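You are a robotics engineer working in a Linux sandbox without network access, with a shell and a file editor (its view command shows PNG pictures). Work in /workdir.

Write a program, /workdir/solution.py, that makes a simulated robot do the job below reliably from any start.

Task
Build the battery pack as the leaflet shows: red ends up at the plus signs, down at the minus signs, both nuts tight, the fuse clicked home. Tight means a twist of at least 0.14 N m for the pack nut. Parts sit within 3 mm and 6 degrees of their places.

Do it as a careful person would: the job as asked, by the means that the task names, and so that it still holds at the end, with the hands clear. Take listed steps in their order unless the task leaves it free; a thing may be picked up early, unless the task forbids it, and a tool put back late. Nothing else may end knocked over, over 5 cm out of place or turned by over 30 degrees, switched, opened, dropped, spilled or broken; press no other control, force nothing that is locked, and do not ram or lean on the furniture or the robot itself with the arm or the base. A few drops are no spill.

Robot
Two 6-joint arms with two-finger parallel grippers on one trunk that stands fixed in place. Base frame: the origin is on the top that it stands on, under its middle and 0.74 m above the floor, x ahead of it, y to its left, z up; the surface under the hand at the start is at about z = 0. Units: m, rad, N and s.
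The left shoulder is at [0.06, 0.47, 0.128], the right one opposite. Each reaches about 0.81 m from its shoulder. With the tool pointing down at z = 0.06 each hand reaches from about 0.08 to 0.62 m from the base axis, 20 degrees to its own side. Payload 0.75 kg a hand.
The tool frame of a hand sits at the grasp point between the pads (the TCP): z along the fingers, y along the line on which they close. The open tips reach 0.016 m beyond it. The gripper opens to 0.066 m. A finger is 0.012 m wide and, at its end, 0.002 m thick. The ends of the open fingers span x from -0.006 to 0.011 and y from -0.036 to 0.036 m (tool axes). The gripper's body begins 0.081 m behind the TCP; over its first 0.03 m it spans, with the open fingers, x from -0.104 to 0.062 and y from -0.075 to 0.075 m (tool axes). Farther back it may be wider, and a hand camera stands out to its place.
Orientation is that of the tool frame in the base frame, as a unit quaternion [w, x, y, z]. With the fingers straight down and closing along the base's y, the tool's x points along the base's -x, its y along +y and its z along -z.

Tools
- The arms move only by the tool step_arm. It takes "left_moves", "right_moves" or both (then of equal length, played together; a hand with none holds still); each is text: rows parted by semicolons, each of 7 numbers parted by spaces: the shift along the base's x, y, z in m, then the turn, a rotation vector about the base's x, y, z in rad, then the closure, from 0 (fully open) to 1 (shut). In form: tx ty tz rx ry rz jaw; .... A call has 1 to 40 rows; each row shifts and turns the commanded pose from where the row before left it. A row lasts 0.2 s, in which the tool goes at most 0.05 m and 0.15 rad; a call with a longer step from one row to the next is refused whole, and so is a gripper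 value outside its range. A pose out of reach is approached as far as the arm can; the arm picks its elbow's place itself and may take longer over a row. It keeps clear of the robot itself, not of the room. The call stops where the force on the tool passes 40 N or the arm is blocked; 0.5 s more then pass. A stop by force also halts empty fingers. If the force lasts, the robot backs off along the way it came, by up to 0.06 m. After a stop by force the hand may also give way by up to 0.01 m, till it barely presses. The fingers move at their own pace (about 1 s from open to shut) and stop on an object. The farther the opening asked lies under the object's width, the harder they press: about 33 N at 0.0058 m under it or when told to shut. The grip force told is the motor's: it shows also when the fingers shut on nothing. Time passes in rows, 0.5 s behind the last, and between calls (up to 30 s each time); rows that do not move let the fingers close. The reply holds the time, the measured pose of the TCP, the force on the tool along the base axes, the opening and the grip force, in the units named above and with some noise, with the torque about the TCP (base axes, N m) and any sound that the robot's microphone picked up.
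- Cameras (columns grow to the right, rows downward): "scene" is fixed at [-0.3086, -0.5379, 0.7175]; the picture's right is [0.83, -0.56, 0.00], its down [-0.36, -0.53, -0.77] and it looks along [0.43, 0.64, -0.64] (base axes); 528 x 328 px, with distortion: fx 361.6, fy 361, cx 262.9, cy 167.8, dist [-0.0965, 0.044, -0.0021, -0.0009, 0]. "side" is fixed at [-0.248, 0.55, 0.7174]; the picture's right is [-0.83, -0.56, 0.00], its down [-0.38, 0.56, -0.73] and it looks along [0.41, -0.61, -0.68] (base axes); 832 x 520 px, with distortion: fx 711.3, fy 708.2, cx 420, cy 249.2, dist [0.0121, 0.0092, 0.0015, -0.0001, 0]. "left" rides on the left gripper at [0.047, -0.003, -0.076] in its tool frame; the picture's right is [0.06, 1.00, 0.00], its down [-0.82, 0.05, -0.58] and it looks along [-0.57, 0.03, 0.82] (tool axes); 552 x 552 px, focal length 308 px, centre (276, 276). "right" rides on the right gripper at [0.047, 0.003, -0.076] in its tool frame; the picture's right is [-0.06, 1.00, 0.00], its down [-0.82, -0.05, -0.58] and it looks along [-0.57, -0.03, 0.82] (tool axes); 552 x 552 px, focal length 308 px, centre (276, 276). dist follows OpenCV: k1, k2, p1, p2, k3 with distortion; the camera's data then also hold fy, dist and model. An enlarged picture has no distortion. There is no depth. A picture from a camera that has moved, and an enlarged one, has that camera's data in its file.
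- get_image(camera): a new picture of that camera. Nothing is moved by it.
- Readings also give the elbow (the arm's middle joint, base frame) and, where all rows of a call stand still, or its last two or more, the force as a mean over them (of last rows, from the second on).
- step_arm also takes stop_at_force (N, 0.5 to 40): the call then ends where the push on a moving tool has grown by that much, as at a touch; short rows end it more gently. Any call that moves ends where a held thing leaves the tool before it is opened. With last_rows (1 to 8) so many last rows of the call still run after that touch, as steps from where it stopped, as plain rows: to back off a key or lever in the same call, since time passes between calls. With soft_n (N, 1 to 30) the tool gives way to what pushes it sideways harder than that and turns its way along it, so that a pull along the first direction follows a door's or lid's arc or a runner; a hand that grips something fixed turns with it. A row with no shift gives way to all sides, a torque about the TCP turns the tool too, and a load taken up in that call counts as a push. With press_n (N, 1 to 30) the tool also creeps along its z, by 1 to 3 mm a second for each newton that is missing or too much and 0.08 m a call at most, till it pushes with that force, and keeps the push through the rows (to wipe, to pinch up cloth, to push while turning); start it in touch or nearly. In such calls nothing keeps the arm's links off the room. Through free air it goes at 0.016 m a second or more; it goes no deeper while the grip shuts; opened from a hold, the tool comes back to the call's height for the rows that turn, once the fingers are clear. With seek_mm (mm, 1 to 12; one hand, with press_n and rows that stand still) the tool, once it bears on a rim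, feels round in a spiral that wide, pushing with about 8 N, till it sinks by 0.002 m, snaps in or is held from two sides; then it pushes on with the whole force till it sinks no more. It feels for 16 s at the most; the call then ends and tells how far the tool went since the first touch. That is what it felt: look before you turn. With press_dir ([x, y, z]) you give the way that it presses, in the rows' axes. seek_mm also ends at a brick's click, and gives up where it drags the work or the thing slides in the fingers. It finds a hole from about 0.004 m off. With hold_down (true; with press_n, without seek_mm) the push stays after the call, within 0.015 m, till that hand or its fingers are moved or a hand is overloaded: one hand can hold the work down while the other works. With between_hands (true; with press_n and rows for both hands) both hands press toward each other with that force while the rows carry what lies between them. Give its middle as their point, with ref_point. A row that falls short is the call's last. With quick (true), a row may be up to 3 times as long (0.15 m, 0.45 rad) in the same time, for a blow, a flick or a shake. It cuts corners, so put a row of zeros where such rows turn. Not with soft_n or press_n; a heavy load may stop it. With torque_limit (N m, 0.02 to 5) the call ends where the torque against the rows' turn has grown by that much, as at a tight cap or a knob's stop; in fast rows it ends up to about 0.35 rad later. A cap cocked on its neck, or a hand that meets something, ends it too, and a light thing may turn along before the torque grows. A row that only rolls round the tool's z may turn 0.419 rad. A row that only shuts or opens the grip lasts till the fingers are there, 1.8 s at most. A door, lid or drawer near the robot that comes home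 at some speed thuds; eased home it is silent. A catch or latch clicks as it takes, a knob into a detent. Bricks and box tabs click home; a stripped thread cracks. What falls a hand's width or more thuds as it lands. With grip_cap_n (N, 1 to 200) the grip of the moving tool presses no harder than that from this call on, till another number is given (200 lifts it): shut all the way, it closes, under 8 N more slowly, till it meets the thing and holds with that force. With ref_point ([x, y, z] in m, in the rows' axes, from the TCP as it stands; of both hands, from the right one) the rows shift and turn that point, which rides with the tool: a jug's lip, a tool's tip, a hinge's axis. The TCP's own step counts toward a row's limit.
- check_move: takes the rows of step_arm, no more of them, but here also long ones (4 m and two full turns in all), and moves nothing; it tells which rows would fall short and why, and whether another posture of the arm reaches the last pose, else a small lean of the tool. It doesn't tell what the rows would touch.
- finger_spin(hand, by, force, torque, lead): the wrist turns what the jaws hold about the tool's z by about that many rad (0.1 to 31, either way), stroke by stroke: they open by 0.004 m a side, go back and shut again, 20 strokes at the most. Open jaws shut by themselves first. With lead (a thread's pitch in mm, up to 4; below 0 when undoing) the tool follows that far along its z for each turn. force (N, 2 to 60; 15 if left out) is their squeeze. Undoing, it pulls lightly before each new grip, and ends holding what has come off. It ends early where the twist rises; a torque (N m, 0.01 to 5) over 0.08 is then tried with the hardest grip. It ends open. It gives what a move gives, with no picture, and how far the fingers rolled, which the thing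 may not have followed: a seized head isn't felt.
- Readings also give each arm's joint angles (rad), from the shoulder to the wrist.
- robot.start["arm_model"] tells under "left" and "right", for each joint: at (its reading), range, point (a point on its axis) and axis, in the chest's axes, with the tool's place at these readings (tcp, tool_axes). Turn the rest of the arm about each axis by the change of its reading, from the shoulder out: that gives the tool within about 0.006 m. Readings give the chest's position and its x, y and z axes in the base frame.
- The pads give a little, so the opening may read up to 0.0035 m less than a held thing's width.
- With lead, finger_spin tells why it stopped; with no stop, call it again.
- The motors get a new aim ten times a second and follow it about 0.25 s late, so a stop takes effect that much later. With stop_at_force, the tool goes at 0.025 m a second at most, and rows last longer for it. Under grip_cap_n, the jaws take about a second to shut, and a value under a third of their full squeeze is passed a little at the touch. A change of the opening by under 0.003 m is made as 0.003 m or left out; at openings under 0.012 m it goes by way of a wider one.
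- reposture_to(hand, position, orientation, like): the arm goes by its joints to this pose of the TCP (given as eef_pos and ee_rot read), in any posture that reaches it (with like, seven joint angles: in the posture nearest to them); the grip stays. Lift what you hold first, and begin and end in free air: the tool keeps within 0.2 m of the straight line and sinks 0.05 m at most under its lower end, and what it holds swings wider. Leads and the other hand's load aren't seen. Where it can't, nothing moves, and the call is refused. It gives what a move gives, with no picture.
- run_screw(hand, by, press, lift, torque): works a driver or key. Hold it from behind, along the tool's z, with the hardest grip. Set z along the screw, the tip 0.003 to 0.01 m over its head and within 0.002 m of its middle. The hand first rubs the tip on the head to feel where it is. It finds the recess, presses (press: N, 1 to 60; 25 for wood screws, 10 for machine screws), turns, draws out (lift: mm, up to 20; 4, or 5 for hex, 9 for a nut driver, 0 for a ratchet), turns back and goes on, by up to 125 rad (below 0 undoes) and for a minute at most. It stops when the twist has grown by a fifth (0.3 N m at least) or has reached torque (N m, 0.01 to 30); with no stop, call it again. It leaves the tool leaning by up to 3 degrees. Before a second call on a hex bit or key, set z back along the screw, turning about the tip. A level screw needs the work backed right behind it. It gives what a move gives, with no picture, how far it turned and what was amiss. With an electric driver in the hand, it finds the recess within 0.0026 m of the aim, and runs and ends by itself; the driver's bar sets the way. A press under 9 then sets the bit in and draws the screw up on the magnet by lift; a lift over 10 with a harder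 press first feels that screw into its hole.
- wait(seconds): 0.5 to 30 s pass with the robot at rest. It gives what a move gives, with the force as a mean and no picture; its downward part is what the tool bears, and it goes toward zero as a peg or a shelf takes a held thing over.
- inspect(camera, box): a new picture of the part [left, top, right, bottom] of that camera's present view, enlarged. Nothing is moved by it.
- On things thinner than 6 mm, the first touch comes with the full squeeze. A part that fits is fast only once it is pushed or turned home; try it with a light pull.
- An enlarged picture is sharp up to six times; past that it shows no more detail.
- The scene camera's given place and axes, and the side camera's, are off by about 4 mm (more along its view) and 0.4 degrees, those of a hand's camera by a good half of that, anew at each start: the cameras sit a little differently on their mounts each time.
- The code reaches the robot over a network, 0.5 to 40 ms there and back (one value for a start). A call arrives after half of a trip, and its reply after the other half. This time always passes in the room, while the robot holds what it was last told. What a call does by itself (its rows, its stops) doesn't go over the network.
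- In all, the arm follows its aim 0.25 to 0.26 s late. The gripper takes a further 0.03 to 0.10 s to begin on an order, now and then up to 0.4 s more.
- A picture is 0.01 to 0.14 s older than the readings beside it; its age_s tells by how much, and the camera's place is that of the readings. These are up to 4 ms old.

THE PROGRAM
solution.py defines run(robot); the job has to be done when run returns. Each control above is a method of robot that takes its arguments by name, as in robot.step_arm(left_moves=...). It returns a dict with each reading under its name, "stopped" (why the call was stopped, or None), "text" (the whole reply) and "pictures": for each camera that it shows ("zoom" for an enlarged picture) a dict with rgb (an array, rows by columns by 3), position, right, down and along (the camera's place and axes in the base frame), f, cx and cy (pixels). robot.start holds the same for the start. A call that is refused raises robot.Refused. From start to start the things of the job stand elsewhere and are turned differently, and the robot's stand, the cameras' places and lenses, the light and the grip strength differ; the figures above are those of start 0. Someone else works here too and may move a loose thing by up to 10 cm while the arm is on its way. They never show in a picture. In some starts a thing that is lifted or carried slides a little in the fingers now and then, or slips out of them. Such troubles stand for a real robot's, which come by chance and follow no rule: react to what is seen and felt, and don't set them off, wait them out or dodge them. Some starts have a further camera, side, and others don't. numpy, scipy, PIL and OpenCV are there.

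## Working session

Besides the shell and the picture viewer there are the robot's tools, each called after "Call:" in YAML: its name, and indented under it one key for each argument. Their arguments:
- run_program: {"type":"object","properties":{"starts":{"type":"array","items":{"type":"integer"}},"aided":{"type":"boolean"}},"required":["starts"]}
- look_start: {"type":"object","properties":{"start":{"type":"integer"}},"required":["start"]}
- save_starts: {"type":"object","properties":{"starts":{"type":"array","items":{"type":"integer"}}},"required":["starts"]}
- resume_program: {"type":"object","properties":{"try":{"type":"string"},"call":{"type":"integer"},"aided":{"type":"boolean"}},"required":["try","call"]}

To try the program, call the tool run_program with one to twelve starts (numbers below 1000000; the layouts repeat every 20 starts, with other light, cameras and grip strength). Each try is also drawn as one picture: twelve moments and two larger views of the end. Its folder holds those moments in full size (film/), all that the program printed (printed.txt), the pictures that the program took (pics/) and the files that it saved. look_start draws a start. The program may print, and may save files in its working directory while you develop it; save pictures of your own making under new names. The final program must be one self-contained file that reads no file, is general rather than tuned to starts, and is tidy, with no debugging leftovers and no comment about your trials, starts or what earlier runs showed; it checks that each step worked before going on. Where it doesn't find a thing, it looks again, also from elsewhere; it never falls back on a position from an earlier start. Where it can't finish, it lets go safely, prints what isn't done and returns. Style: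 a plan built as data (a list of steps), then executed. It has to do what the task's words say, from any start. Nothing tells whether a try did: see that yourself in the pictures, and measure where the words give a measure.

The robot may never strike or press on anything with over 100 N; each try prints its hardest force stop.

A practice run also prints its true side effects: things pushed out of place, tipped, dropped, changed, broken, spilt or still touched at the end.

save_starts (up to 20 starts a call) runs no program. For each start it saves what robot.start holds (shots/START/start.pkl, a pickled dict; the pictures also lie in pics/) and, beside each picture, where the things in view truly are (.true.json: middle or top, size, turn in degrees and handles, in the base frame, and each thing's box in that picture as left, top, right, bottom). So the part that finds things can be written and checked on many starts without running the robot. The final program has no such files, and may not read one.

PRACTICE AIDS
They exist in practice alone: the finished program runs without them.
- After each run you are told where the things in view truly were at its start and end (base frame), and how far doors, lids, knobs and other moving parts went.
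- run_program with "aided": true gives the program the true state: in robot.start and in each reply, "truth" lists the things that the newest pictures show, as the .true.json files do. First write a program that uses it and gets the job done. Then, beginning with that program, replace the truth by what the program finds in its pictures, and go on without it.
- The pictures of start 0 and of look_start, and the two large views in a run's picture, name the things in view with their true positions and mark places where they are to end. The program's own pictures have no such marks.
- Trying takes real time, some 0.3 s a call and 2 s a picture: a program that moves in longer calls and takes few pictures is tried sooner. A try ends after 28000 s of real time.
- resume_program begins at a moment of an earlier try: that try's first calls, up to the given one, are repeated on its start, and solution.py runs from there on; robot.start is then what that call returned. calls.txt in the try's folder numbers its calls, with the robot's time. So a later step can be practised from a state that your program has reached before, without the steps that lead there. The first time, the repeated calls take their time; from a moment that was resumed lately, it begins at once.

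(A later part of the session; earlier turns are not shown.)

View /workdir/dev/t.png

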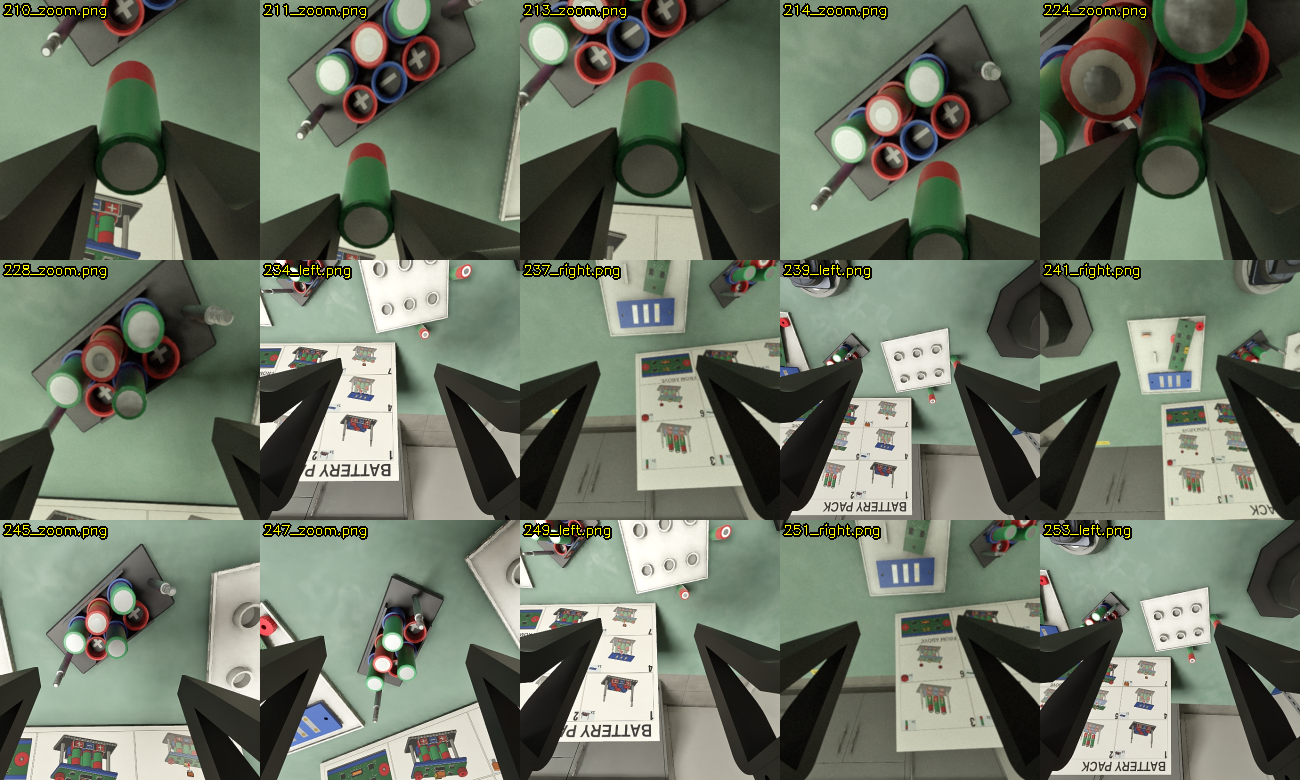

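Call:
run_program:
  starts: [512,513,514,515,516,517,518,519,623,728,844,971]

```text
start 512: the program ran to its end; ended at 1338 s after 867 calls; force stops 0; side effects: none; picture: runs/043_start512/film.png
truly, at the start (base frame, m): cell holder middle [0.251, 0.017, 0.047], turned 121.0 degrees; pack cell middle [0.233, 0.259, 0.037], turned 110.0 degrees; pack cell middle [0.281, 0.254, 0.037], turned -84.0 degrees; pack cell middle [0.292, 0.194, 0.037], turned -179.0 degrees; pack cell middle [0.395, 0.283, 0.033], turned -115.0 degrees; pack cell middle [0.379, 0.223, 0.033], turned 54.0 degrees; pack cell middle [0.316, 0.236, 0.037], turned 91.0 degrees; contact plate middle [0.349, -0.188, 0.009], turned -87.0 degrees; protection board middle [0.281, -0.134, 0.018], turned 142.0 degrees; blade fuse middle [0.22, -0.245, 0.014], turned -87.0 degrees; pack nut middle [0.195, -0.119, 0.011], turned 162.0 degrees; pack nut middle [0.217, -0.19, 0.011], turned -87.0 degrees; battery pack leaflet middle [0.546, 0.054, 0.133], turned -91.0 degrees; lid tray middle [0.289, -0.191, 0.008], turned -87.0 degrees; cell tray middle [0.29, 0.205, 0.009], turned -90.0 degrees
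truly, at the end (base frame, m): cell holder middle [0.227, 0.014, 0.047], turned 131.0 degrees; pack cell middle [0.22, 0.04, 0.041], turned -150.0 degrees; pack cell middle [0.202, 0.024, 0.041], turned -130.0 degrees; pack cell middle [0.218, 0.006, 0.041], turned 42.0 degrees; pack cell middle [0.251, 0.004, 0.041], turned 94.0 degrees; pack cell middle [0.236, 0.022, 0.041], turned -130.0 degrees; pack cell middle [0.234, -0.012, 0.041], turned -141.0 degrees; contact plate middle [0.226, 0.014, 0.074], turned -49.0 degrees; protection board middle [0.226, 0.014, 0.085], turned 131.0 degrees; blade fuse middle [0.233, 0.02, 0.095], turned 130.0 degrees; pack nut middle [0.193, 0.053, 0.089], turned 60.0 degrees; pack nut middle [0.261, -0.025, 0.089], turned -119.0 degrees; cell tray middle [0.29, 0.205, 0.009], turned -90.0 degrees; lid tray middle [0.289, -0.192, 0.008], turned -87.0 degrees
Trouble while trying to put in a cell of the front row: the cell slipped out of the fingers.
Trouble while trying to put on the second nut: the nut is not where it was.
The pack is built.

start 513: the program ran to its end; ended at 1072 s after 684 calls; force stops 0; side effects: none; picture: runs/043_start513/film.png
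truly, at the start (base frame, m): cell holder middle [0.323, 0.061, 0.047], turned 8.0 degrees; pack cell middle [0.297, 0.317, 0.037], turned 113.0 degrees; pack cell middle [0.285, 0.27, 0.037], turned -51.0 degrees; pack cell middle [0.263, 0.204, 0.037], turned -92.0 degrees; pack cell middle [0.342, 0.324, 0.037], turned 137.0 degrees; pack cell middle [0.234, 0.297, 0.037], turned 120.0 degrees; pack cell middle [0.365, 0.193, 0.037], turned -40.0 degrees; contact plate middle [0.349, -0.141, 0.009], turned -91.0 degrees; protection board middle [0.299, -0.067, 0.016], turned -161.0 degrees; blade fuse middle [0.217, -0.189, 0.014], turned -91.0 degrees; pack nut middle [0.217, -0.061, 0.011], turned 105.0 degrees; pack nut middle [0.218, -0.134, 0.011], turned -91.0 degrees; cell tray middle [0.299, 0.253, 0.009], turned -92.0 degrees; lid tray middle [0.289, -0.14, 0.008], turned -91.0 degrees; battery pack leaflet middle [0.541, 0.09, 0.133], turned -87.0 degrees
truly, at the end (base frame, m): cell holder middle [0.244, 0.008, 0.047], turned -32.0 degrees; pack cell middle [0.218, 0.011, 0.041], turned 68.0 degrees; pack cell middle [0.271, 0.005, 0.041], turned 20.0 degrees; pack cell middle [0.251, 0.018, 0.041], turned 146.0 degrees; pack cell middle [0.258, -0.015, 0.041], turned 1.0 degrees; pack cell middle [0.238, -0.002, 0.041], turned 87.0 degrees; pack cell middle [0.231, 0.031, 0.041], turned -173.0 degrees; contact plate middle [0.245, 0.008, 0.074], turned -33.0 degrees; protection board middle [0.245, 0.008, 0.085], turned -33.0 degrees; blade fuse middle [0.24, 0.001, 0.094], turned 147.0 degrees; pack nut middle [0.288, -0.02, 0.089], turned -20.0 degrees; pack nut middle [0.2, 0.036, 0.089], turned 24.0 degrees; cell tray middle [0.299, 0.253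, 0.009], turned -92.0 degrees; lid tray middle [0.289, -0.141, 0.008], turned -91.0 degrees
The pack is built.

start 514: the program ran to its end; ended at 1192 s after 773 calls; force stops 0; side effects: none; picture: runs/043_start514/film.png
truly, at the start (base frame, m): cell holder middle [0.226, 0.084, 0.047], turned -127.0 degrees; pack cell middle [0.218, 0.352, 0.033], turned -41.0 degrees; pack cell middle [0.24, 0.235, 0.037], turned -42.0 degrees; pack cell middle [0.173, 0.207, 0.037], turned -171.0 degrees; pack cell middle [0.307, 0.193, 0.037], turned 132.0 degrees; pack cell middle [0.15, 0.298, 0.033], turned -31.0 degrees; pack cell middle [0.306, 0.238, 0.037], turned 25.0 degrees; contact plate middle [0.289, -0.128, 0.009], turned -100.0 degrees; protection board middle [0.161, -0.059, 0.016], turned -18.0 degrees; blade fuse middle [0.168, -0.19, 0.014], turned -90.0 degrees; pack nut middle [0.168, -0.085, 0.011], turned -90.0 degrees; pack nut middle [0.168, -0.135, 0.011], turned -90.0 degrees; battery pack leaflet middle [0.486, 0.185, 0.133], turned -89.0 degrees; lid tray middle [0.24, -0.14, 0.008], turned -90.0 degrees; cell tray middle [0.24, 0.255, 0.009], turned -90.0 degrees
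truly, at the end (base frame, m): cell holder middle [0.213, 0.027, 0.047], turned 141.0 degrees; pack cell middle [0.202, 0.051, 0.041], turned 12.0 degrees; pack cell middle [0.187, 0.033, 0.041], turned -177.0 degrees; pack cell middle [0.205, 0.018, 0.041], turned -106.0 degrees; pack cell middle [0.224, 0.003, 0.041], turned -6.0 degrees; pack cell middle [0.239, 0.021, 0.041], turned -52.0 degrees; pack cell middle [0.221, 0.036, 0.041], turned -125.0 degrees; contact plate middle [0.213, 0.027, 0.074], turned -39.0 degrees; protection board middle [0.212, 0.027, 0.085], turned 141.0 degrees; blade fuse middle [0.218, 0.034, 0.094], turned 140.0 degrees; pack nut middle [0.254, -0.005, 0.089], turned -58.0 degrees; pack nut middle [0.173, 0.06, 0.089], turned 104.0 degrees; cell tray middle [0.24, 0.255, 0.009], turned -90.0 degrees; lid tray middle [0.24, -0.14, 0.008], turned -90.0 degrees; battery pack leaflet middle [0.486, 0.185, 0.133], turned -89.0 degrees
Trouble while trying to put on the first nut: the nut is not where it was.
The pack is built.

start 515: the program ran to its end; ended at 1204 s after 787 calls; force stops 1, the hardest at 40 N; side effects: none; picture: runs/043_start515/film.png
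truly, at the start (base frame, m): cell holder middle [0.272, 0.021, 0.047], turned 77.0 degrees; pack cell middle [0.259, 0.274, 0.037], turned -38.0 degrees; pack cell middle [0.203, 0.351, 0.033], turned 124.0 degrees; pack cell middle [0.149, 0.265, 0.033], turned -105.0 degrees; pack cell middle [0.303, 0.283, 0.037], turned 104.0 degrees; pack cell middle [0.353, 0.194, 0.009], turned -118.0 degrees; pack cell middle [0.325, 0.35, 0.033], turned -19.0 degrees; contact plate middle [0.299, -0.157, 0.009], turned -92.0 degrees; protection board middle [0.129, -0.1, 0.015], turned 40.0 degrees; blade fuse middle [0.165, -0.202, 0.014], turned -92.0 degrees; pack nut middle [0.167, -0.097, 0.012], turned -93.0 degrees; pack nut middle [0.151, -0.142, 0.011], turned -32.0 degrees; battery pack leaflet middle [0.48, -0.005, 0.133], turned -92.0 degrees; lid tray middle [0.239, -0.155, 0.008], turned -92.0 degrees; cell tray middle [0.24, 0.255, 0.009], turned -90.0 degrees
truly, at the end (base frame, m): cell holder middle [0.242, -0.034, 0.047], turned 13.0 degrees; pack cell middle [0.24, -0.022, 0.041], turned 21.0 degrees; pack cell middle [0.245, -0.045, 0.041], turned 10.0 degrees; pack cell middle [0.216, -0.027, 0.041], turned 148.0 degrees; pack cell middle [0.263, -0.016, 0.041], turned 62.0 degrees; pack cell middle [0.268, -0.04, 0.041], turned -88.0 degrees; pack cell middle [0.222, -0.051, 0.041], turned 160.0 degrees; contact plate middle [0.243, -0.033, 0.074], turned 13.0 degrees; protection board middle [0.243, -0.034, 0.085], turned 14.0 degrees; blade fuse middle [0.244, -0.043, 0.095], turned 13.0 degrees; pack nut middle [0.192, -0.046, 0.089], turned 130.0 degrees; pack nut middle [0.293, -0.022, 0.089], turned -84.0 degrees; cell tray middle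 [0.24, 0.255, 0.009], turned -90.0 degrees; lid tray middle [0.238, -0.167, 0.008], turned -89.0 degrees; battery pack leaflet middle [0.48, -0.005, 0.133], turned -92.0 degrees
Trouble while trying to put on the second nut: the nut is not where it was.
The pack is built.

start 516: the program ran to its end; ended at 1121 s after 718 calls; force stops 0; side effects: none; picture: runs/043_start516/film.png
truly, at the start (base frame, m): cell holder middle [0.238, -0.002, 0.047], turned 115.0 degrees; pack cell middle [0.149, 0.137, 0.033], turned 110.0 degrees; pack cell middle [0.264, 0.133, 0.037], turned -138.0 degrees; pack cell middle [0.224, 0.229, 0.037], turned -63.0 degrees; pack cell middle [0.275, 0.255, 0.037], turned -90.0 degrees; pack cell middle [0.261, 0.222, 0.037], turned -18.0 degrees; pack cell middle [0.365, 0.262, 0.009], turned -92.0 degrees; contact plate middle [0.3, -0.205, 0.009], turned -87.0 degrees; protection board middle [0.267, -0.243, 0.019], turned 109.0 degrees; blade fuse middle [0.171, -0.263, 0.014], turned -87.0 degrees; pack nut middle [0.165, -0.158, 0.011], turned -87.0 degrees; pack nut middle [0.201, -0.21, 0.011], turned -81.0 degrees; battery pack leaflet middle [0.495, 0.094, 0.133], turned -91.0 degrees; lid tray middle [0.24, -0.209, 0.008], turned -87.0 degrees; cell tray middle [0.24, 0.205, 0.009], turned -90.0 degrees
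truly, at the end (base frame, m): cell holder middle [0.227, -0.001, 0.047], turned 128.0 degrees; pack cell middle [0.232, -0.028, 0.041], turned 77.0 degrees; pack cell middle [0.217, -0.009, 0.041], turned -71.0 degrees; pack cell middle [0.237, 0.006, 0.041], turned 116.0 degrees; pack cell middle [0.251, -0.013, 0.041], turned -143.0 degrees; pack cell middle [0.203, 0.01, 0.041], turned -154.0 degrees; pack cell middle [0.222, 0.025, 0.041], turned -83.0 degrees; contact plate middle [0.226, -0.001, 0.074], turned 128.0 degrees; protection board middle [0.227, -0.002, 0.085], turned 128.0 degrees; blade fuse middle [0.234, 0.004, 0.094], turned 128.0 degrees; pack nut middle [0.259, -0.042, 0.089], turned 46.0 degrees; pack nut middle [0.195, 0.04, 0.089], turned 7.0 degrees; lid tray middle [0.24, -0.209, 0.008], turned -87.0 degrees; cell tray middle [0.24, 0.205, 0.009], turned -90.0 degrees; battery pack leaflet middle [0.495, 0.094, 0.133], turned -91.0 degrees
The pack is built.

start 517: the program ran to its end; ended at 981 s after 645 calls; force stops 0; side effects: none; picture: runs/043_start517/film.png
truly, at the start (base frame, m): cell holder middle [0.213, 0.014, 0.047], turned -18.0 degrees; pack cell middle [0.204, 0.228, 0.037], turned -179.0 degrees; pack cell middle [0.149, 0.292, 0.033], turned 0.0 degrees; pack cell middle [0.18, 0.14, 0.037], turned -162.0 degrees; pack cell middle [0.15, 0.187, 0.033], turned -116.0 degrees; pack cell middle [0.275, 0.205, 0.037], turned -90.0 degrees; pack cell middle [0.327, 0.112, 0.033], turned -164.0 degrees; contact plate middle [0.3, -0.19, 0.009], turned -90.0 degrees; protection board middle [0.258, -0.29, 0.012], turned 23.0 degrees; blade fuse middle [0.168, -0.24, 0.014], turned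 -90.0 degrees; pack nut middle [0.168, -0.135, 0.011], turned -90.0 degrees; pack nut middle [0.121, -0.189, 0.007], turned 50.0 degrees; cell tray middle [0.24, 0.205, 0.009], turned -90.0 degrees; battery pack leaflet middle [0.485, 0.097, 0.133], turned -87.0 degrees; lid tray middle [0.24, -0.19, 0.008], turned -90.0 degrees
truly, at the end (base frame, m): cell holder middle [0.222, 0.017, 0.047], turned -12.0 degrees; pack cell middle [0.196, 0.011, 0.041], turned -179.0 degrees; pack cell middle [0.243, 0.001, 0.041], turned -90.0 degrees; pack cell middle [0.224, 0.029, 0.041], turned -54.0 degrees; pack cell middle [0.248, 0.024, 0.041], turned 149.0 degrees; pack cell middle [0.219, 0.006, 0.041], turned -161.0 degrees; pack cell middle [0.201, 0.034, 0.041], turned 18.0 degrees; contact plate middle [0.222, 0.018, 0.074], turned -12.0 degrees; protection board middle [0.222, 0.018, 0.085], turned -12.0 degrees; blade fuse middle [0.221, 0.009, 0.094], turned -12.0 degrees; pack nut middle [0.273, 0.006, 0.089], turned -39.0 degrees; pack nut middle [0.171, 0.028, 0.089], turned 50.0 degrees; lid tray middle [0.241, -0.19, 0.008], turned -90.0 degrees; cell tray middle [0.24, 0.205, 0.009], turned -90.0 degrees; battery pack leaflet middle [0.485, 0.097, 0.133], turned -87.0 degrees
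The pack is built.

start 518: the program ran to its end; ended at 1104 s after 724 calls; force stops 0; side effects: none; picture: runs/043_start518/film.png
truly, at the start (base frame, m): cell holder middle [0.222, 0.046, 0.047], turned 179.0 degrees; pack cell middle [0.187, 0.217, 0.037], turned 161.0 degrees; pack cell middle [0.266, 0.286, 0.037], turned -17.0 degrees; pack cell middle [0.234, 0.183, 0.037], turned -101.0 degrees; pack cell middle [0.329, 0.166, 0.033], turned -121.0 degrees; pack cell middle [0.195, 0.16, 0.033], turned 93.0 degrees; pack cell middle [0.275, 0.205, 0.037], turned -90.0 degrees; contact plate middle [0.3, -0.14, 0.009], turned -90.0 degrees; protection board middle [0.179, -0.113, 0.021], turned 36.0 degrees; blade fuse middle [0.168, -0.19, 0.014], turned -90.0 degrees; pack nut middle [0.168, -0.085, 0.011], turned -90.0 degrees; battery pack leaflet middle [0.482, 0.038, 0.133], turned -92.0 degrees; lid tray middle [0.24, -0.14, 0.008], turned -90.0 degrees; cell tray middle [0.24, 0.255, 0.009], turned -90.0 degrees
truly, at the end (base frame, m): cell holder middle [0.228, 0.035, 0.047], turned 151.0 degrees; pack cell middle [0.255, 0.034, 0.041], turned 144.0 degrees; pack cell middle [0.213, 0.057, 0.041], turned -130.0 degrees; pack cell middle [0.243, 0.013, 0.041], turned -63.0 degrees; pack cell middle [0.201, 0.036, 0.041], turned -175.0 degrees; pack cell middle [0.222, 0.024, 0.041], turned -26.0 degrees; pack cell middle [0.234, 0.045, 0.041], turned -8.0 degrees; contact plate middle [0.228, 0.035, 0.074], turned -29.0 degrees; protection board middle [0.227, 0.035, 0.085], turned 151.0 degrees; blade fuse middle [0.232, 0.043, 0.094], turned 151.0 degrees; pack nut middle [0.273, 0.01, 0.089], turned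 -174.0 degrees; pack nut middle [0.182, 0.06, 0.089], turned 149.0 degrees; cell tray middle [0.24, 0.255, 0.009], turned -90.0 degrees; lid tray middle [0.241, -0.14, 0.008], turned -90.0 degrees; battery pack leaflet middle [0.482, 0.038, 0.133], turned -92.0 degrees
The pack is built.

start 519: the program ran to its end; ended at 1175 s after 771 calls; force stops 0; side effects: none; picture: runs/043_start519/film.png
truly, at the start (base frame, m): cell holder middle [0.251, -0.065, 0.047], turned 19.0 degrees; pack cell middle [0.18, 0.125, 0.037], turned 9.0 degrees; pack cell middle [0.181, 0.085, 0.037], turned -43.0 degrees; pack cell middle [0.244, 0.135, 0.037], turned -101.0 degrees; pack cell middle [0.311, 0.166, 0.037], turned 87.0 degrees; pack cell middle [0.243, 0.204, 0.037], turned -153.0 degrees; pack cell middle [0.238, 0.095, 0.037], turned -120.0 degrees; contact plate middle [0.3, -0.24, 0.009], turned -90.0 degrees; protection board middle [0.27, -0.292, 0.018], turned 76.0 degrees; blade fuse middle [0.168, -0.29, 0.014], turned -90.0 degrees; pack nut middle [0.192, -0.189, 0.011], turned 60.0 degrees; pack nut middle [0.202, -0.252, 0.011], turned 149.0 degrees; battery pack leaflet middle [0.491, 0.005, 0.133], turned -86.0 degrees; cell tray middle [0.244, 0.16, 0.009], turned -87.0 degrees; lid tray middle [0.24, -0.24, 0.008], turned -90.0 degrees
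truly, at the end (base frame, m): cell holder middle [0.266, -0.022, 0.047], turned 15.0 degrees; pack cell middle [0.269, -0.034, 0.041], turned -9.0 degrees; pack cell middle [0.239, -0.017, 0.041], turned 88.0 degrees; pack cell middle [0.286, -0.004, 0.041], turned 129.0 degrees; pack cell middle [0.245, -0.04, 0.041], turned 101.0 degrees; pack cell middle [0.292, -0.028, 0.041], turned -48.0 degrees; pack cell middle [0.262, -0.011, 0.041], turned 137.0 degrees; contact plate middle [0.266, -0.022, 0.074], turned 15.0 degrees; protection board middle [0.266, -0.022, 0.085], turned 15.0 degrees; blade fuse middle [0.268, -0.031, 0.094], turned 15.0 degrees; pack nut middle [0.316, -0.009, 0.089], turned 80.0 degrees; pack nut middle [0.215, -0.036, 0.089], turned -96.0 degrees; lid tray middle [0.241, -0.24, 0.008], turned -90.0 degrees; cell tray middle [0.244, 0.16, 0.009], turned -87.0 degrees
The pack is built.

start 623: the program ran to its end; ended at 1236 s after 829 calls; force stops 0; side effects: none; picture: runs/043_start623/film.png
truly, at the start (base frame, m): cell holder middle [0.188, -0.011, 0.047], turned 102.0 degrees; pack cell middle [0.126, 0.254, 0.037], turned -4.0 degrees; pack cell middle [0.271, 0.181, 0.037], turned -79.0 degrees; pack cell middle [0.188, 0.244, 0.037], turned -100.0 degrees; pack cell middle [0.232, 0.15, 0.037], turned -26.0 degrees; pack cell middle [0.175, 0.301, 0.033], turned -100.0 degrees; pack cell middle [0.28, 0.252, 0.033], turned 106.0 degrees; contact plate middle [0.25, -0.19, 0.009], turned -90.0 degrees; protection board middle [0.153, -0.157, 0.021], turned -15.0 degrees; blade fuse middle [0.118, -0.24, 0.014], turned -90.0 degrees; pack nut middle [0.106, -0.113, 0.011], turned -166.0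 degrees; pack nut middle [0.132, -0.172, 0.011], turned 73.0 degrees; battery pack leaflet middle [0.426, -0.009, 0.133], turned -86.0 degrees; cell tray middle [0.198, 0.208, 0.009], turned -75.0 degrees; lid tray middle [0.19, -0.19, 0.008], turned -90.0 degrees
truly, at the end (base frame, m): cell holder middle [0.173, 0.022, 0.047], turned 97.0 degrees; pack cell middle [0.185, 0.023, 0.041], turned -154.0 degrees; pack cell middle [0.164, -0.004, 0.041], turned 67.0 degrees; pack cell middle [0.159, 0.044, 0.041], turned -102.0 degrees; pack cell middle [0.161, 0.02, 0.041], turned -170.0 degrees; pack cell middle [0.182, 0.047, 0.041], turned -76.0 degrees; pack cell middle [0.188, -0.001, 0.041], turned -57.0 degrees; contact plate middle [0.173, 0.022, 0.074], turned -84.0 degrees; protection board middle [0.172, 0.022, 0.085], turned 97.0 degrees; blade fuse middle [0.181, 0.023, 0.094], turned -83.0 degrees; pack nut middle [0.179, -0.03, 0.089], turned -12.0 degrees; pack nut middle [0.167, 0.074, 0.089], turned -59.0 degrees; cell tray middle [0.198, 0.208, 0.009], turned -75.0 degrees; lid tray middle [0.189, -0.189, 0.008], turned -90.0 degrees; battery pack leaflet middle [0.426, -0.009, 0.133], turned -86.0 degrees
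The pack is built.

start 728: the program ran to its end; ended at 1152 s after 680 calls; force stops 0; side effects: none; picture: runs/043_start728/film.png
truly, at the start (base frame, m): cell holder middle [0.155, -0.018, 0.047], turned -6.0 degrees; pack cell middle [0.187, 0.138, 0.037], turned 140.0 degrees; pack cell middle [0.115, 0.197, 0.037], turned -171.0 degrees; pack cell middle [0.176, 0.197, 0.037], turned 49.0 degrees; pack cell middle [0.212, 0.251, 0.037], turned -85.0 degrees; pack cell middle [0.238, 0.164, 0.037], turned -123.0 degrees; pack cell middle [0.125, 0.265, 0.037], turned -42.0 degrees; contact plate middle [0.25, -0.191, 0.009], turned -75.0 degrees; protection board middle [0.245, -0.18, 0.018], turned 17.0 degrees; blade fuse middle [0.135, -0.272, 0.014], turned -75.0 degrees; pack nut middle [0.109, -0.171, 0.011], turned -75.0 degrees; pack nut middle [0.121, -0.219, 0.011], turned -75.0 degrees; battery pack leaflet middle [0.443, -0.023, 0.133], turned -93.0 degrees; cell tray middle [0.181, 0.198, 0.009], turned -85.0 degrees; lid tray middle [0.192, -0.206, 0.008], turned -75.0 degrees
truly, at the end (base frame, m): cell holder middle [0.185, -0.018, 0.047], turned -23.0 degrees; pack cell middle [0.189, -0.007, 0.042], turned 43.0 degrees; pack cell middle [0.18, -0.029, 0.042], turned 72.0 degrees; pack cell middle [0.211, -0.017, 0.042], turned 150.0 degrees; pack cell middle [0.158, -0.019, 0.042], turned 169.0 degrees; pack cell middle [0.167, 0.002, 0.042], turned -37.0 degrees; pack cell middle [0.202, -0.039, 0.042], turned -125.0 degrees; contact plate middle [0.185, -0.018, 0.074], turned 157.0 degrees; protection board middle [0.184, -0.018, 0.085], turned -23.0 degrees; blade fuse middle [0.135, -0.272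, 0.014], turned -75.0 degrees; pack nut middle [0.137, 0.003, 0.09], turned -103.0 degrees; pack nut middle [0.233, -0.038, 0.09], turned 155.0 degrees; cell tray middle [0.181, 0.199, 0.009], turned -85.0 degrees; lid tray middle [0.192, -0.206, 0.008], turned -75.0 degrees; battery pack leaflet middle [0.443, -0.023, 0.133], turned -93.0 degrees
Trouble while trying to tighten the second nut: the hands do not both reach the pack.
Trouble while trying to tighten the second nut: the hands do not both reach the pack.
Trouble while trying to tighten the second nut: the hands do not both reach the pack.
Trouble while trying to tighten the second nut: the hands do not both reach the pack.
Trouble while trying to tighten the second nut: the hands do not both reach the pack.
Trouble while trying to tighten the second nut: the hands do not both reach the pack.
Trouble while trying to tighten the second nut: the hands do not both reach the pack.
Trouble while trying to tighten the second nut: the hands do not both reach the pack.
Trouble while trying to tighten the second nut: the hands do not both reach the pack.
Trouble while trying to tighten the second nut: the hands do not both reach the pack.
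Not done: tighten the second nut; tighten the first nut; push in the fuse; take the hands away.

start 844: the program ran to its end; ended at 1164 s after 766 calls; force stops 0; side effects: none; picture: runs/043_start844/film.png
truly, at the start (base frame, m): cell holder middle [0.257, 0.055, 0.047], turned 136.0 degrees; pack cell middle [0.288, 0.347, 0.033], turned -153.0 degrees; pack cell middle [0.239, 0.216, 0.037], turned -123.0 degrees; pack cell middle [0.181, 0.192, 0.037], turned 159.0 degrees; pack cell middle [0.316, 0.288, 0.037], turned -51.0 degrees; pack cell middle [0.303, 0.232, 0.037], turned -77.0 degrees; pack cell middle [0.246, 0.157, 0.033], turned -131.0 degrees; contact plate middle [0.294, -0.154, 0.009], turned -94.0 degrees; protection board middle [0.218, -0.09, 0.018], turned -28.0 degrees; blade fuse middle [0.159, -0.195, 0.014], turned -94.0 degrees; pack nut middle [0.124, -0.041, 0.007], turned 53.0 degrees; pack nut middle [0.146, -0.141, 0.011], turned -117.0 degrees; battery pack leaflet middle [0.481, 0.142, 0.133], turned -92.0 degrees; cell tray middle [0.246, 0.253, 0.009], turned -95.0 degrees; lid tray middle [0.234, -0.15, 0.008], turned -94.0 degrees
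truly, at the end (base frame, m): cell holder middle [0.239, 0.027, 0.047], turned 149.0 degrees; pack cell middle [0.225, 0.049, 0.041], turned -109.0 degrees; pack cell middle [0.212, 0.029, 0.041], turned 138.0 degrees; pack cell middle [0.253, 0.004, 0.041], turned -152.0 degrees; pack cell middle [0.266, 0.025, 0.041], turned -96.0 degrees; pack cell middle [0.245, 0.037, 0.041], turned -13.0 degrees; pack cell middle [0.233, 0.017, 0.041], turned 101.0 degrees; contact plate middle [0.238, 0.027, 0.074], turned -31.0 degrees; protection board middle [0.238, 0.027, 0.085], turned 149.0 degrees; blade fuse middle [0.243, 0.035, 0.094], turned 148.0 degrees; pack nut middle [0.284, 0.001, 0.089], turned -171.0 degrees; pack nut middle [0.194, 0.054, 0.089], turned -11.0 degrees; cell tray middle [0.246, 0.253, 0.009], turned -95.0 degrees; lid tray middle [0.234, -0.151, 0.008], turned -94.0 degrees; battery pack leaflet middle [0.481, 0.142, 0.133], turned -92.0 degrees
The pack is built.

start 971: the program ran to its end; ended at 1114 s after 715 calls; force stops 0; side effects: none; picture: runs/043_start971/film.png
truly, at the start (base frame, m): cell holder middle [0.292, -0.016, 0.047], turned 15.0 degrees; pack cell middle [0.381, 0.182, 0.033], turned -5.0 degrees; pack cell middle [0.306, 0.196, 0.037], turned 57.0 degrees; pack cell middle [0.255, 0.105, 0.037], turned -90.0 degrees; pack cell middle [0.223, 0.134, 0.037], turned 95.0 degrees; pack cell middle [0.247, 0.177, 0.037], turned -27.0 degrees; pack cell middle [0.345, 0.227, 0.037], turned -95.0 degrees; contact plate middle [0.341, -0.252, 0.009], turned 90.0 degrees; protection board middle [0.199, -0.157, 0.018], turned -177.0 degrees; blade fuse middle [0.215, -0.276, 0.014],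 turned -93.0 degrees; pack nut middle [0.219, -0.17, 0.012], turned -93.0 degrees; pack nut middle [0.197, -0.228, 0.011], turned 14.0 degrees; cell tray middle [0.29, 0.155, 0.009], turned -90.0 degrees; battery pack leaflet middle [0.527, -0.021, 0.133], turned -92.0 degrees; lid tray middle [0.289, -0.23, 0.008], turned -93.0 degrees
truly, at the end (base frame, m): cell holder middle [0.263, -0.024, 0.047], turned 12.0 degrees; pack cell middle [0.242, -0.041, 0.041], turned 6.0 degrees; pack cell middle [0.265, -0.036, 0.041], turned 74.0 degrees; pack cell middle [0.26, -0.012, 0.041], turned 10.0 degrees; pack cell middle [0.237, -0.017, 0.041], turned 124.0 degrees; pack cell middle [0.284, -0.008, 0.041], turned -111.0 degrees; pack cell middle [0.288, -0.031, 0.041], turned 0.0 degrees; contact plate middle [0.263, -0.024, 0.074], turned -169.0 degrees; protection board middle [0.263, -0.024, 0.085], turned 12.0 degrees; blade fuse middle [0.265, -0.032, 0.094], turned 12.0 degrees; pack nut middle [0.314, -0.014, 0.089], turned 165.0 degrees; pack nut middle [0.212, -0.035, 0.089], turned -105.0 degrees; lid tray middle [0.289, -0.231, 0.008], turned -93.0 degrees; cell tray middle [0.29, 0.155, 0.009], turned -90.0 degrees
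The pack is built.
```

View /workdir/runs/043_start728/film.png

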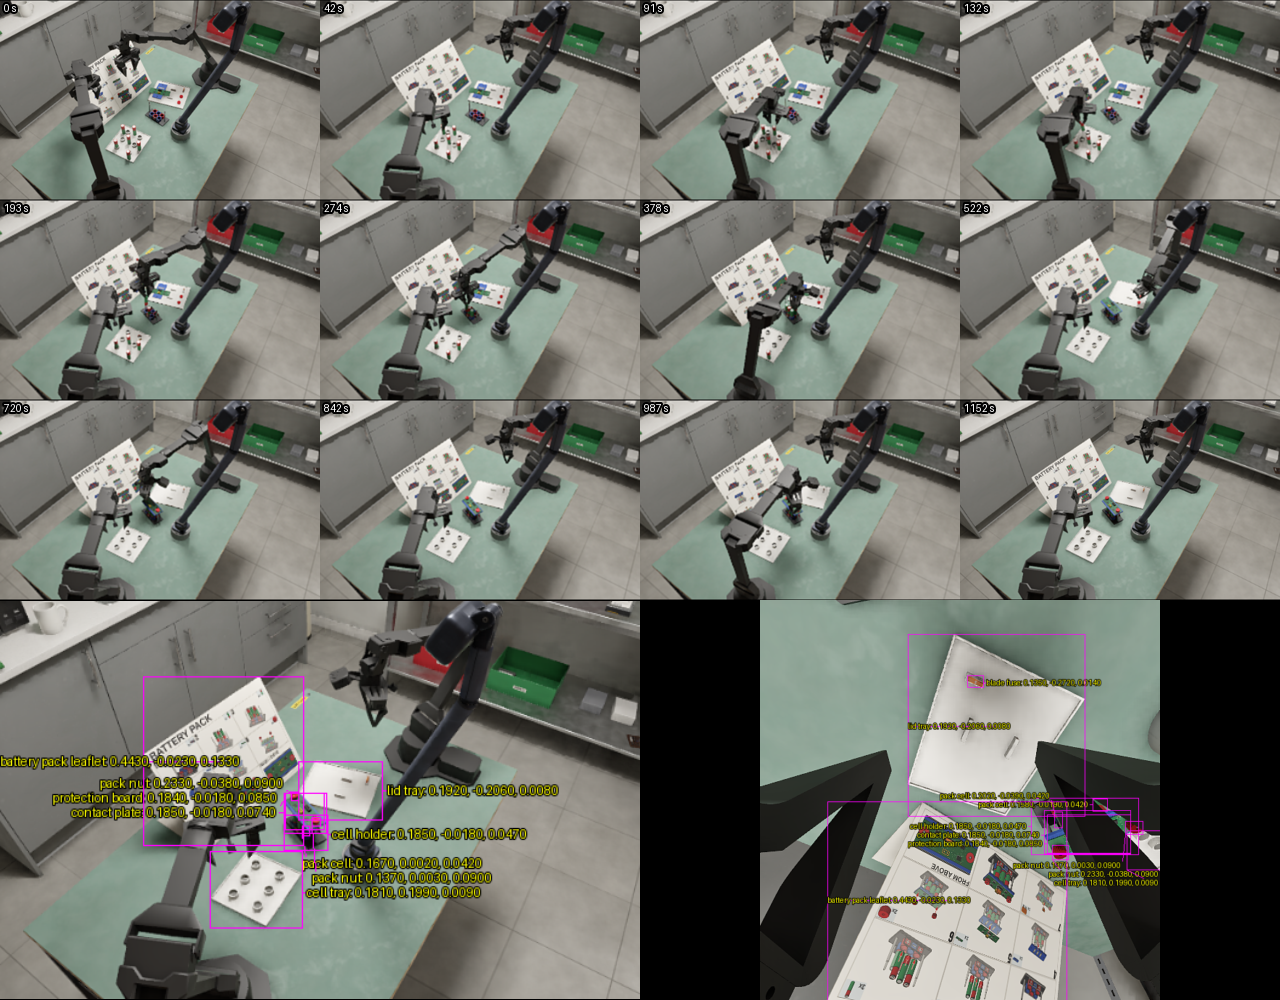

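```bash
cd /workdir/dev; cat dv.py hook.py; cat src/d_body.py; grep -l twosome t*.py
```

```text
import glob,pickle,re,sys
def trace(*a): print(*a)
def keep(*a,**k): pass
for _f in sorted(glob.glob('/workdir/dev/src/*.py')): exec(open(_f).read())
np.set_printoptions(precision=2, suppress=True, linewidth=200)
def logs(prefix): return [(d.split('/')[-1],pickle.load(open(d+'/log.pkl','rb'))) for d in sorted(glob.glob('/workdir/runs/'+prefix+'*')) if glob.glob(d+'/log.pkl') and d.split('/')[-1]>='009']
def kept(prefix,label):
    out=[]
    for name,L in logs(prefix):
        for v in L['views']:
            if re.search(label,v['label']):
                rgb=cv2.imdecode(np.frombuffer(v['rgb'],np.uint8),1)[:,:,::-1]
                V=View(dict(rgb=rgb,f=v['f'],cx=v['cx'],cy=v['cy']),v['camera'])
                r=[c['reply'] for c in L['calls'][:v['n']] if 'left_gripper_width' in c['reply']]
                if len(v['cover'])>=2 and r:
                    ws=[r[-1][s+'_gripper_width'] for s in('left','right')]
                    V.cover=[(Hand.at(w).cover if norm((T-V.camera)[:3,3])<0.1 else Hand.at(w).shape,T) for w,T in zip(ws,v['cover'][:2])]
                V.name,V.n,V.label,V.T,V.rec,V.truth=name,v['n'],v['label'],v['items'][0][0] if v['items'] else None,v,L['calls'][v['n']-1]['reply'].get('truth')
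                out.append(V)
    return out
def refine_dims(make,p0,items,spread=(9,9,9,5,5,5),prior=1.0,rounds=4):
    """items: [view,T]; joint fit of the dims p and all poses"""
    p=np.array(p0,float); items=[[v,T] for v,T in items]
    for it in range(rounds):
        S=make(*p); H=np.diag(np.ones(len(p))/np.square(prior)); g=-H@(p-p0); tot=[]
        for item in items:
            v=item[0]; F=fit(v,S,item[1],spread,reaches=(4,3,2,2)); T=item[1]=F.pose; tot.append(F.share)
            P,px,n,gap=find_edges(v,S,T,3); ok=np.isfinite(gap); P,px,n,gap=P[ok],px[ok],n[ok],gap[ok]
            moved=P+1e-6*np.concatenate([np.eye(3)[:,None]+0*P,np.cross(np.eye(3)[:,None],P)])
            A=1e6*np.sum((v.project(apply(T,moved))-px)*n,axis=2).T; B=[]
            for k in range(len(p)):
                q=p.copy(); q[k]+=0.01; S2=make(*q); P2=np.vstack([pc.edges(apply(inv(T),v.camera[:3,3])) for pc in S2.pieces])[:,:3]
                P2=P2[np.argmin(np.linalg.norm(P[:,None]-P2,axis=2),axis=1)]; d=np.sum((v.project(apply(T,P2))-px)*n,axis=1)/0.01
                B.append(np.where(np.linalg.norm(P2-P,axis=1)<5e-5,d,0))
            B=np.array(B).T; w=1/(1+(gap/1.2)**2)**2/4
            AA=A.T@(w[:,None]*A)+np.diag(1/(np.array(spread)*np.repeat([MM,DEG],3))**2); AB=A.T@(w[:,None]*B); K=np.linalg.solve(AA,AB)
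            H+=B.T@(w[:,None]*B)-AB.T@K; g+=B.T@(w*gap)-K.T@(A.T@(w*gap))
        p+=np.linalg.solve(H,g); print(p,'sd',np.sqrt(np.diag(np.linalg.inv(H))),'share',np.mean(tot).round(3))
    return p,items
def sheet(items,cols=4,w=450):
    out=[]
    for v,pairs in items:
        im=v.rgb.astype(np.uint8)[:,:,::-1].copy(); k=w/max(im.shape[:2]); im=cv2.resize(im,None,fx=k,fy=k,interpolation=cv2.INTER_AREA if k<1 else cv2.INTER_CUBIC)
        for S,T in pairs:
            P,px,n,f=find_edges(v,S,T,2)
            for p,ff in zip(px,f): cv2.circle(im,tuple(((p+.5)*k*16-8).astype(int)),14,(0,255,255) if abs(ff)<1 else (255,0,255),-1,cv2.LINE_AA,4)
        o=np.zeros((w,w,3),np.uint8); o[:im.shape[0],:im.shape[1]]=im[:w,:w]
        for c,t in(((0,0,0),3),((0,255,255),1)): cv2.putText(o,f"{getattr(v,'name','')} {getattr(v,'n','')}",(3,14),0,.5,c,t)
        out.append(o)
    while len(out)%cols: out.append(np.zeros((w,w,3),np.uint8))
    cv2.imwrite('/workdir/dev/t.png',np.vstack([np.hstack(out[i:i+cols]) for i in range(0,len(out),cols)]))
import io
def state(run,step,robot=None):
    name,L=logs(run)[0]; K=[*WHITE_THINGS,HOLDER,*LOOSE]
    class U(pickle.Unpickler):
        def persistent_load(s,p): return robot if p=='robot' else NUT_SEATS[p[1]] if p[0]=='seat' else globals()[p[1]] if p[0]=='class' else K[p[1]] if p[0]=='kind' else K[p[1]].grasps[p[2]]
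    return U(io.BytesIO(L['states'][step][1])).load()[0]
Solid.glossy_back=False


# ---- dev harness
import pickle, time
np.set_printoptions(precision=2, suppress=True, linewidth=200)
_LOG = dict(calls=[], views=[], t=0, n=0)
def trace(*a):
    with open('trace.txt', 'a') as f: print(f"[{_LOG['n']:3d} {_LOG['t']:5.0f}]", *[round(float(x), 3) if isinstance(x, (float, np.floating)) else x for x in a], file=f)
def keep(label, view, items, **more):
    ok = cv2.imencode('.jpg', view.rgb.astype(np.uint8)[:, :, ::-1], [cv2.IMWRITE_JPEG_QUALITY, 93, cv2.IMWRITE_JPEG_SAMPLING_FACTOR, cv2.IMWRITE_JPEG_SAMPLING_FACTOR_444])[1].tobytes()
    _LOG['views'].append(dict(label=label, n=_LOG['n'], rgb=ok, f=view.f, cx=view.centre[0] + .5, cy=view.centre[1] + .5, camera=view.camera,
        items=[(T, [a for a in find_edges(view, s, T, 2)]) for s, T in items], cover=[T for _, T in view.cover], width=getattr(view, 'width', .066), **more))
class _Proxy:
    def __init__(s, r): s._r = r; s.start = r.start; s.Refused = r.Refused; s.truth = r.start.get('truth')
    def __getattr__(s, name):
        def f(**k):
            t0 = time.time(); r = getattr(s._r, name)(**k); _LOG.setdefault('real', []).append(time.time() - t0); _LOG['n'] += 1; _LOG['t'] = r.get('time', _LOG['t'])
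            if r.get('truth'): s.truth = r['truth']
            _LOG['calls'].append(dict(name=name, args=k, reply={a: b for a, b in r.items() if a != 'pictures'}))
            extra = [l for l in r['text'].split('\n') if not l.startswith(('time', 'left_', 'right_', 'left joints', 'right joints', 'chest'))]
            if name not in ('get_image', 'inspect') and (extra or r['stopped']): trace('   >>', name, r['stopped'], extra)
            return r
        return f
_run = run
def run(robot):
    t0 = time.time()
    try: _run(_Proxy(robot))
    finally:
        pickle.dump(_LOG, open('log.pkl', 'wb')); trace('real', time.time() - t0, 'cpu', time.process_time())
def truth(robot, name):
    return [t for t in robot.truth if t['name'] == name]

import io, base64
class _P(pickle.Pickler):
    def persistent_id(s, o):
        if isinstance(o, _Proxy): return 'robot'
        if isinstance(o, Kind) and o in _KINDS: return ('kind', _KINDS.index(o))
        if isinstance(o, Seat) and o in NUT_SEATS: return ('seat', NUT_SEATS.index(o))
        if isinstance(o, Grasp):
            for i, k in enumerate(_KINDS):
                if o in k.grasps: return ('grasp', i, k.grasps.index(o))
        if isinstance(o, type) and o.__name__ in globals() and globals()[o.__name__] is o and o.__module__ == Kind.__module__: return ('class', o.__name__)
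    def reducer_override(s, o):
        if type(o).__module__ == Kind.__module__ and not isinstance(o, type) and hasattr(o, '__dict__') and not callable(o): return (object.__new__, (type(o),), o.__dict__)
        return NotImplemented
_KINDS = [*WHITE_THINGS, HOLDER, *LOOSE]
def checkpoint(job, number, words):
    trace('==== step', number, words)
    reply, job.reply = job.reply, None; f = io.BytesIO(); _P(f).dump((job, number)); job.reply = reply
    _LOG.setdefault('states', {})[number] = (_LOG['n'], f.getvalue())
    pickle.dump(_LOG, open('log.pkl', 'wb'))
def load_state(data, robot):
    class U(pickle.Unpickler):
        def persistent_load(s, p): return robot if p == 'robot' else NUT_SEATS[p[1]] if p[0] == 'seat' else globals()[p[1]] if p[0] == 'class' else _KINDS[p[1]] if p[0] == 'kind' else _KINDS[p[1]].grasps[p[2]]
    return U(io.BytesIO(data)).load()
def resumed(robot):
    if RESUME is None: return Job(robot), 0
    n, data, later, _ = min(RESUME, key=lambda r: abs(r[3] - robot.start['time']))
    _LOG['n'] = n; job, number = load_state(base64.b64decode(data), robot); job.reply = robot.start
    job.__dict__.setdefault('clicked', False)
    if later:
        for arm in job.arms: arm.load = None; arm.note(robot.start); arm.resync(); arm.jaw = float(np.clip(1 - arm.width / OPENING, 0, 1))
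    return job, number

def say(job, arm, *w):
    r = job.reply; trace('  ', *w, 'F', r[arm.side + '_force'], 'w', arm.width, 'tip', apply(inv(job.holder.pose) @ arm.tool, (0, 0, TIP)) / MM, 'lean', arm.tool[:2, 2] / DEG, 'lag', (arm.aimed - arm.read) / DEG)
def truly(job, *names): return [(t['name'][-6:], [round(1000 * c) for c in t['centre']], t['yaw'], t['tilt']) for t in job.robot.truth or () if any(n in t['name'] for n in names)]
def log_lag(arm, before, ways):
    _LOG.setdefault('lags', []).append(dict(n=_LOG['n'], side=arm.side, before=before, ways=ways, read=arm.read.copy(), joints=arm.joints, aimed=arm.aimed.copy(), aim=arm.aim.copy(), bias=arm.bias.copy(), lead=arm.lead(arm.joints, ways)))
# ---------------------------------------------------------------- the robot's body

JOINTS = [0, 1, 3, 4, 5, 6]
LOWEST = np.array([-3.0, -1.75, 0.1, -2.88, 0.33, -2.88])
HIGHEST = np.array([3.0, 1.16, 3.04, 2.88, 2.05, 2.88])
UPPER_ARM, FOREARM, HAND = np.array([0.05955, 0, 0.3]), 0.3, 0.1997
TRUNK_FOOT, TRUNK_WAY = np.array([0, 0, 0.11]), unit(np.array([-0.155, 0, 0.45]))
OPENING = 0.066
TIP = 0.016
PAD_MIDDLE = 0.0034
STAND_OFF = 0.04
MOUNTS = {"left": nudge([0.047, -0.003, -0.076, -0.49044, -0.46129, 1.45982]),
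          "right": nudge([0.047, 0.003, -0.076, -0.46907, -0.49763, 1.57467])}


def about_y(angle):
    c, s = np.cos(angle), np.sin(angle)
    return np.array([[c, 0, s], [0, 1, 0], [-s, 0, c]])


def about_z(angle):
    c, s = np.cos(angle), np.sin(angle)
    return np.array([[c, -s, 0], [s, c, 0], [0, 0, 1]])


class Chain:
    """Kinematics of one arm: waist, shoulder, elbow, forearm roll, wrist pitch, wrist roll."""

    def __init__(self, side):
        self.sign = 1 if side == "left" else -1
        self.shoulder = np.array([0.06, 0.47 * self.sign, 0.128])

    def frames(self, q):
        """The tool's pose, and a point on each joint's axis with that axis."""
        upper = about_z(-self.sign * q[0]) @ about_y(q[1])
        fore = upper @ about_y(q[2])
        hand = fore @ about_z(-self.sign * q[3]) @ about_y(q[4])
        elbow = self.shoulder + upper @ UPPER_ARM
        wrist = elbow + FOREARM * fore[:, 2]
        points = np.array([self.shoulder, self.shoulder, elbow, wrist, wrist, wrist])
        axes = np.array([-self.sign * EZ, upper[:, 1], upper[:, 1], -self.sign * fore[:, 2], hand[:, 1],
                         -self.sign * hand[:, 2]])
        return pose(wrist + HAND * hand[:, 2], hand @ about_z(-self.sign * q[5])), points, axes

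    def tool(self, q):
        return self.frames(q)[0]

    def jacobian(self, q, point=(0, 0, 0)):
        T, points, axes = self.frames(q)
        return np.vstack([np.cross(axes, apply(T, point) - points).T, axes.T])

    def solve(self, T):
        """The joint angles for this pose, with the elbow up and the wrist bent forward, or None."""
        wrist = T[:3, 3] - HAND * T[:3, 2] - self.shoulder
        upper, bend = norm(UPPER_ARM), np.arctan2(UPPER_ARM[0], UPPER_ARM[2])
        cosine = (wrist @ wrist - upper ** 2 - FOREARM ** 2) / (2 * upper * FOREARM)
        if abs(cosine) > 0.96:
            return None
        heading, fold = np.arctan2(wrist[1], wrist[0]), np.arccos(cosine)
        lift = np.arctan2(norm(wrist[:2]), wrist[2]) - np.arctan2(FOREARM * np.sin(fold), upper + FOREARM * cosine)
        rest = (about_z(heading) @ about_y(lift + fold)).T @ T[:3, :3]
        first, pitch = np.arctan2(rest[1, 2], rest[0, 2]), np.arccos(np.clip(rest[2, 2], -1, 1))
        last = yaw_of((about_z(first) @ about_y(pitch)).T @ rest)
        q = np.array([-self.sign * heading, lift - bend, fold + bend, -self.sign * first, pitch, -self.sign * last])
        return q if np.all((q > LOWEST) & (q < HIGHEST)) and (wrist[0] > 0.08 or self.clears_trunk(q)) else None

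    def clears_trunk(self, q):
        """Tells if the forearm keeps its distance from the robot's own leaning trunk."""
        forearm = np.linspace(*self.frames(q)[1][2:4], 12)
        return np.linalg.norm(np.cross(forearm - TRUNK_FOOT, TRUNK_WAY), axis=1).min() > 0.1

    def gravity(self, q):
        """A rough measure of the weight's torque on each joint (N m)."""
        T, points, axes = self.frames(q)
        masses = ((0.7, (points[1] + points[2]) / 2, 2), (0.7, (points[2] + points[3]) / 2, 3),
                  (0.7, apply(T, (0, 0, -0.12)), 6))
        return sum(np.sum(np.cross(at - points, -9.81 * mass * EZ) * axes, axis=1) * (np.arange(6) < carriers)
                   for mass, at, carriers in masses)

    def strain(self, q):
        """How awkward a posture is: it grows near the ends of the joints' ranges and of the arm's reach."""
        spare = np.minimum(q - LOWEST, HIGHEST - q)
        return float(np.sum(np.clip(1 - spare / 0.3, 0, 1) ** 2) + np.clip((1.2 - q[2]) / 0.5, 0, 2) ** 2)


def finger_corners(width):
    """The corners of the three lengths of each finger (mm, tool frame)."""
    levels = ((16, -2, 9, 0, 2.5), (-14, -13.5, 15, 2.7, 15.5), (-38, -19, 20, 5.5, 28), (-81, -25, 28, 7, 42))
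    rings = [[(x, y, z) for x in (x0, x1) for y in (y0, y1)] for z, x0, x1, y0, y1 in levels]
    return [(np.array(a + b) + (0, width / MM / 2, 0)) * (1, side, 1)
            for side in (-1, 1) for a, b in zip(rings, rings[1:])]


PALM = [box((-40, 40), (-75, 75), (-120, -81)), box((-108, -40), (-24, 24), (-150, -81)),
        box((35, 65), (-15, 15), (-110, -68)), box((-40, 40), (-40, 40), (-230, -120))]


class Hand:
    """A hand at one opening: its shape, what its fingers hide, and its skin with the room that each point needs."""

    made = {}

    def __init__(self, width):
        fingers = [Solid(corners) for corners in finger_corners(width)]
        self.shape = Shape(*fingers, *PALM)
        self.cover = Shape(*(Solid(c + 1.2 * np.sign(c - c.mean(0))) for c in finger_corners(width)))
        self.skin = np.vstack([piece.skin(gap * MM) for piece, gap in zip(self.shape.solids, (2.5, 5, 8) * 2 + (10,) * 4)])
        self.room = np.clip(0.08 * (0.006 - self.skin[:, 2]), 0, 0.008)

    @classmethod
    def at(cls, width):
        key = int(round(width / MM))
        if key not in cls.made:
            cls.made[key] = cls(key * MM)
        return cls.made[key]


def finger_edges(width):
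    """The edges of the finger ends that a hand's camera sees against whatever lies behind."""
    rows = []
    for side in (-1, 1):
        near, far, back, outer, root = ((x * MM, side * (width / 2 + y * MM), z * MM) for x, y, z in (
            (8.4, 0, 16), (-1.5, 0, 16), (-12.7, 3.2, -14), (8.4, 2.06, 16), (14.4, 14.9, -14)))
        rows += [straight_edge(near, far, -EZ, DARK, 0.7 * MM), straight_edge(far, back, EX + side * EY, DARK, 1.5 * MM),
                 straight_edge(outer, root, -EX - EZ, DARK, 1.5 * MM)]
    return Shape(Mark(np.vstack(rows)))
t56.py
t58.py
```

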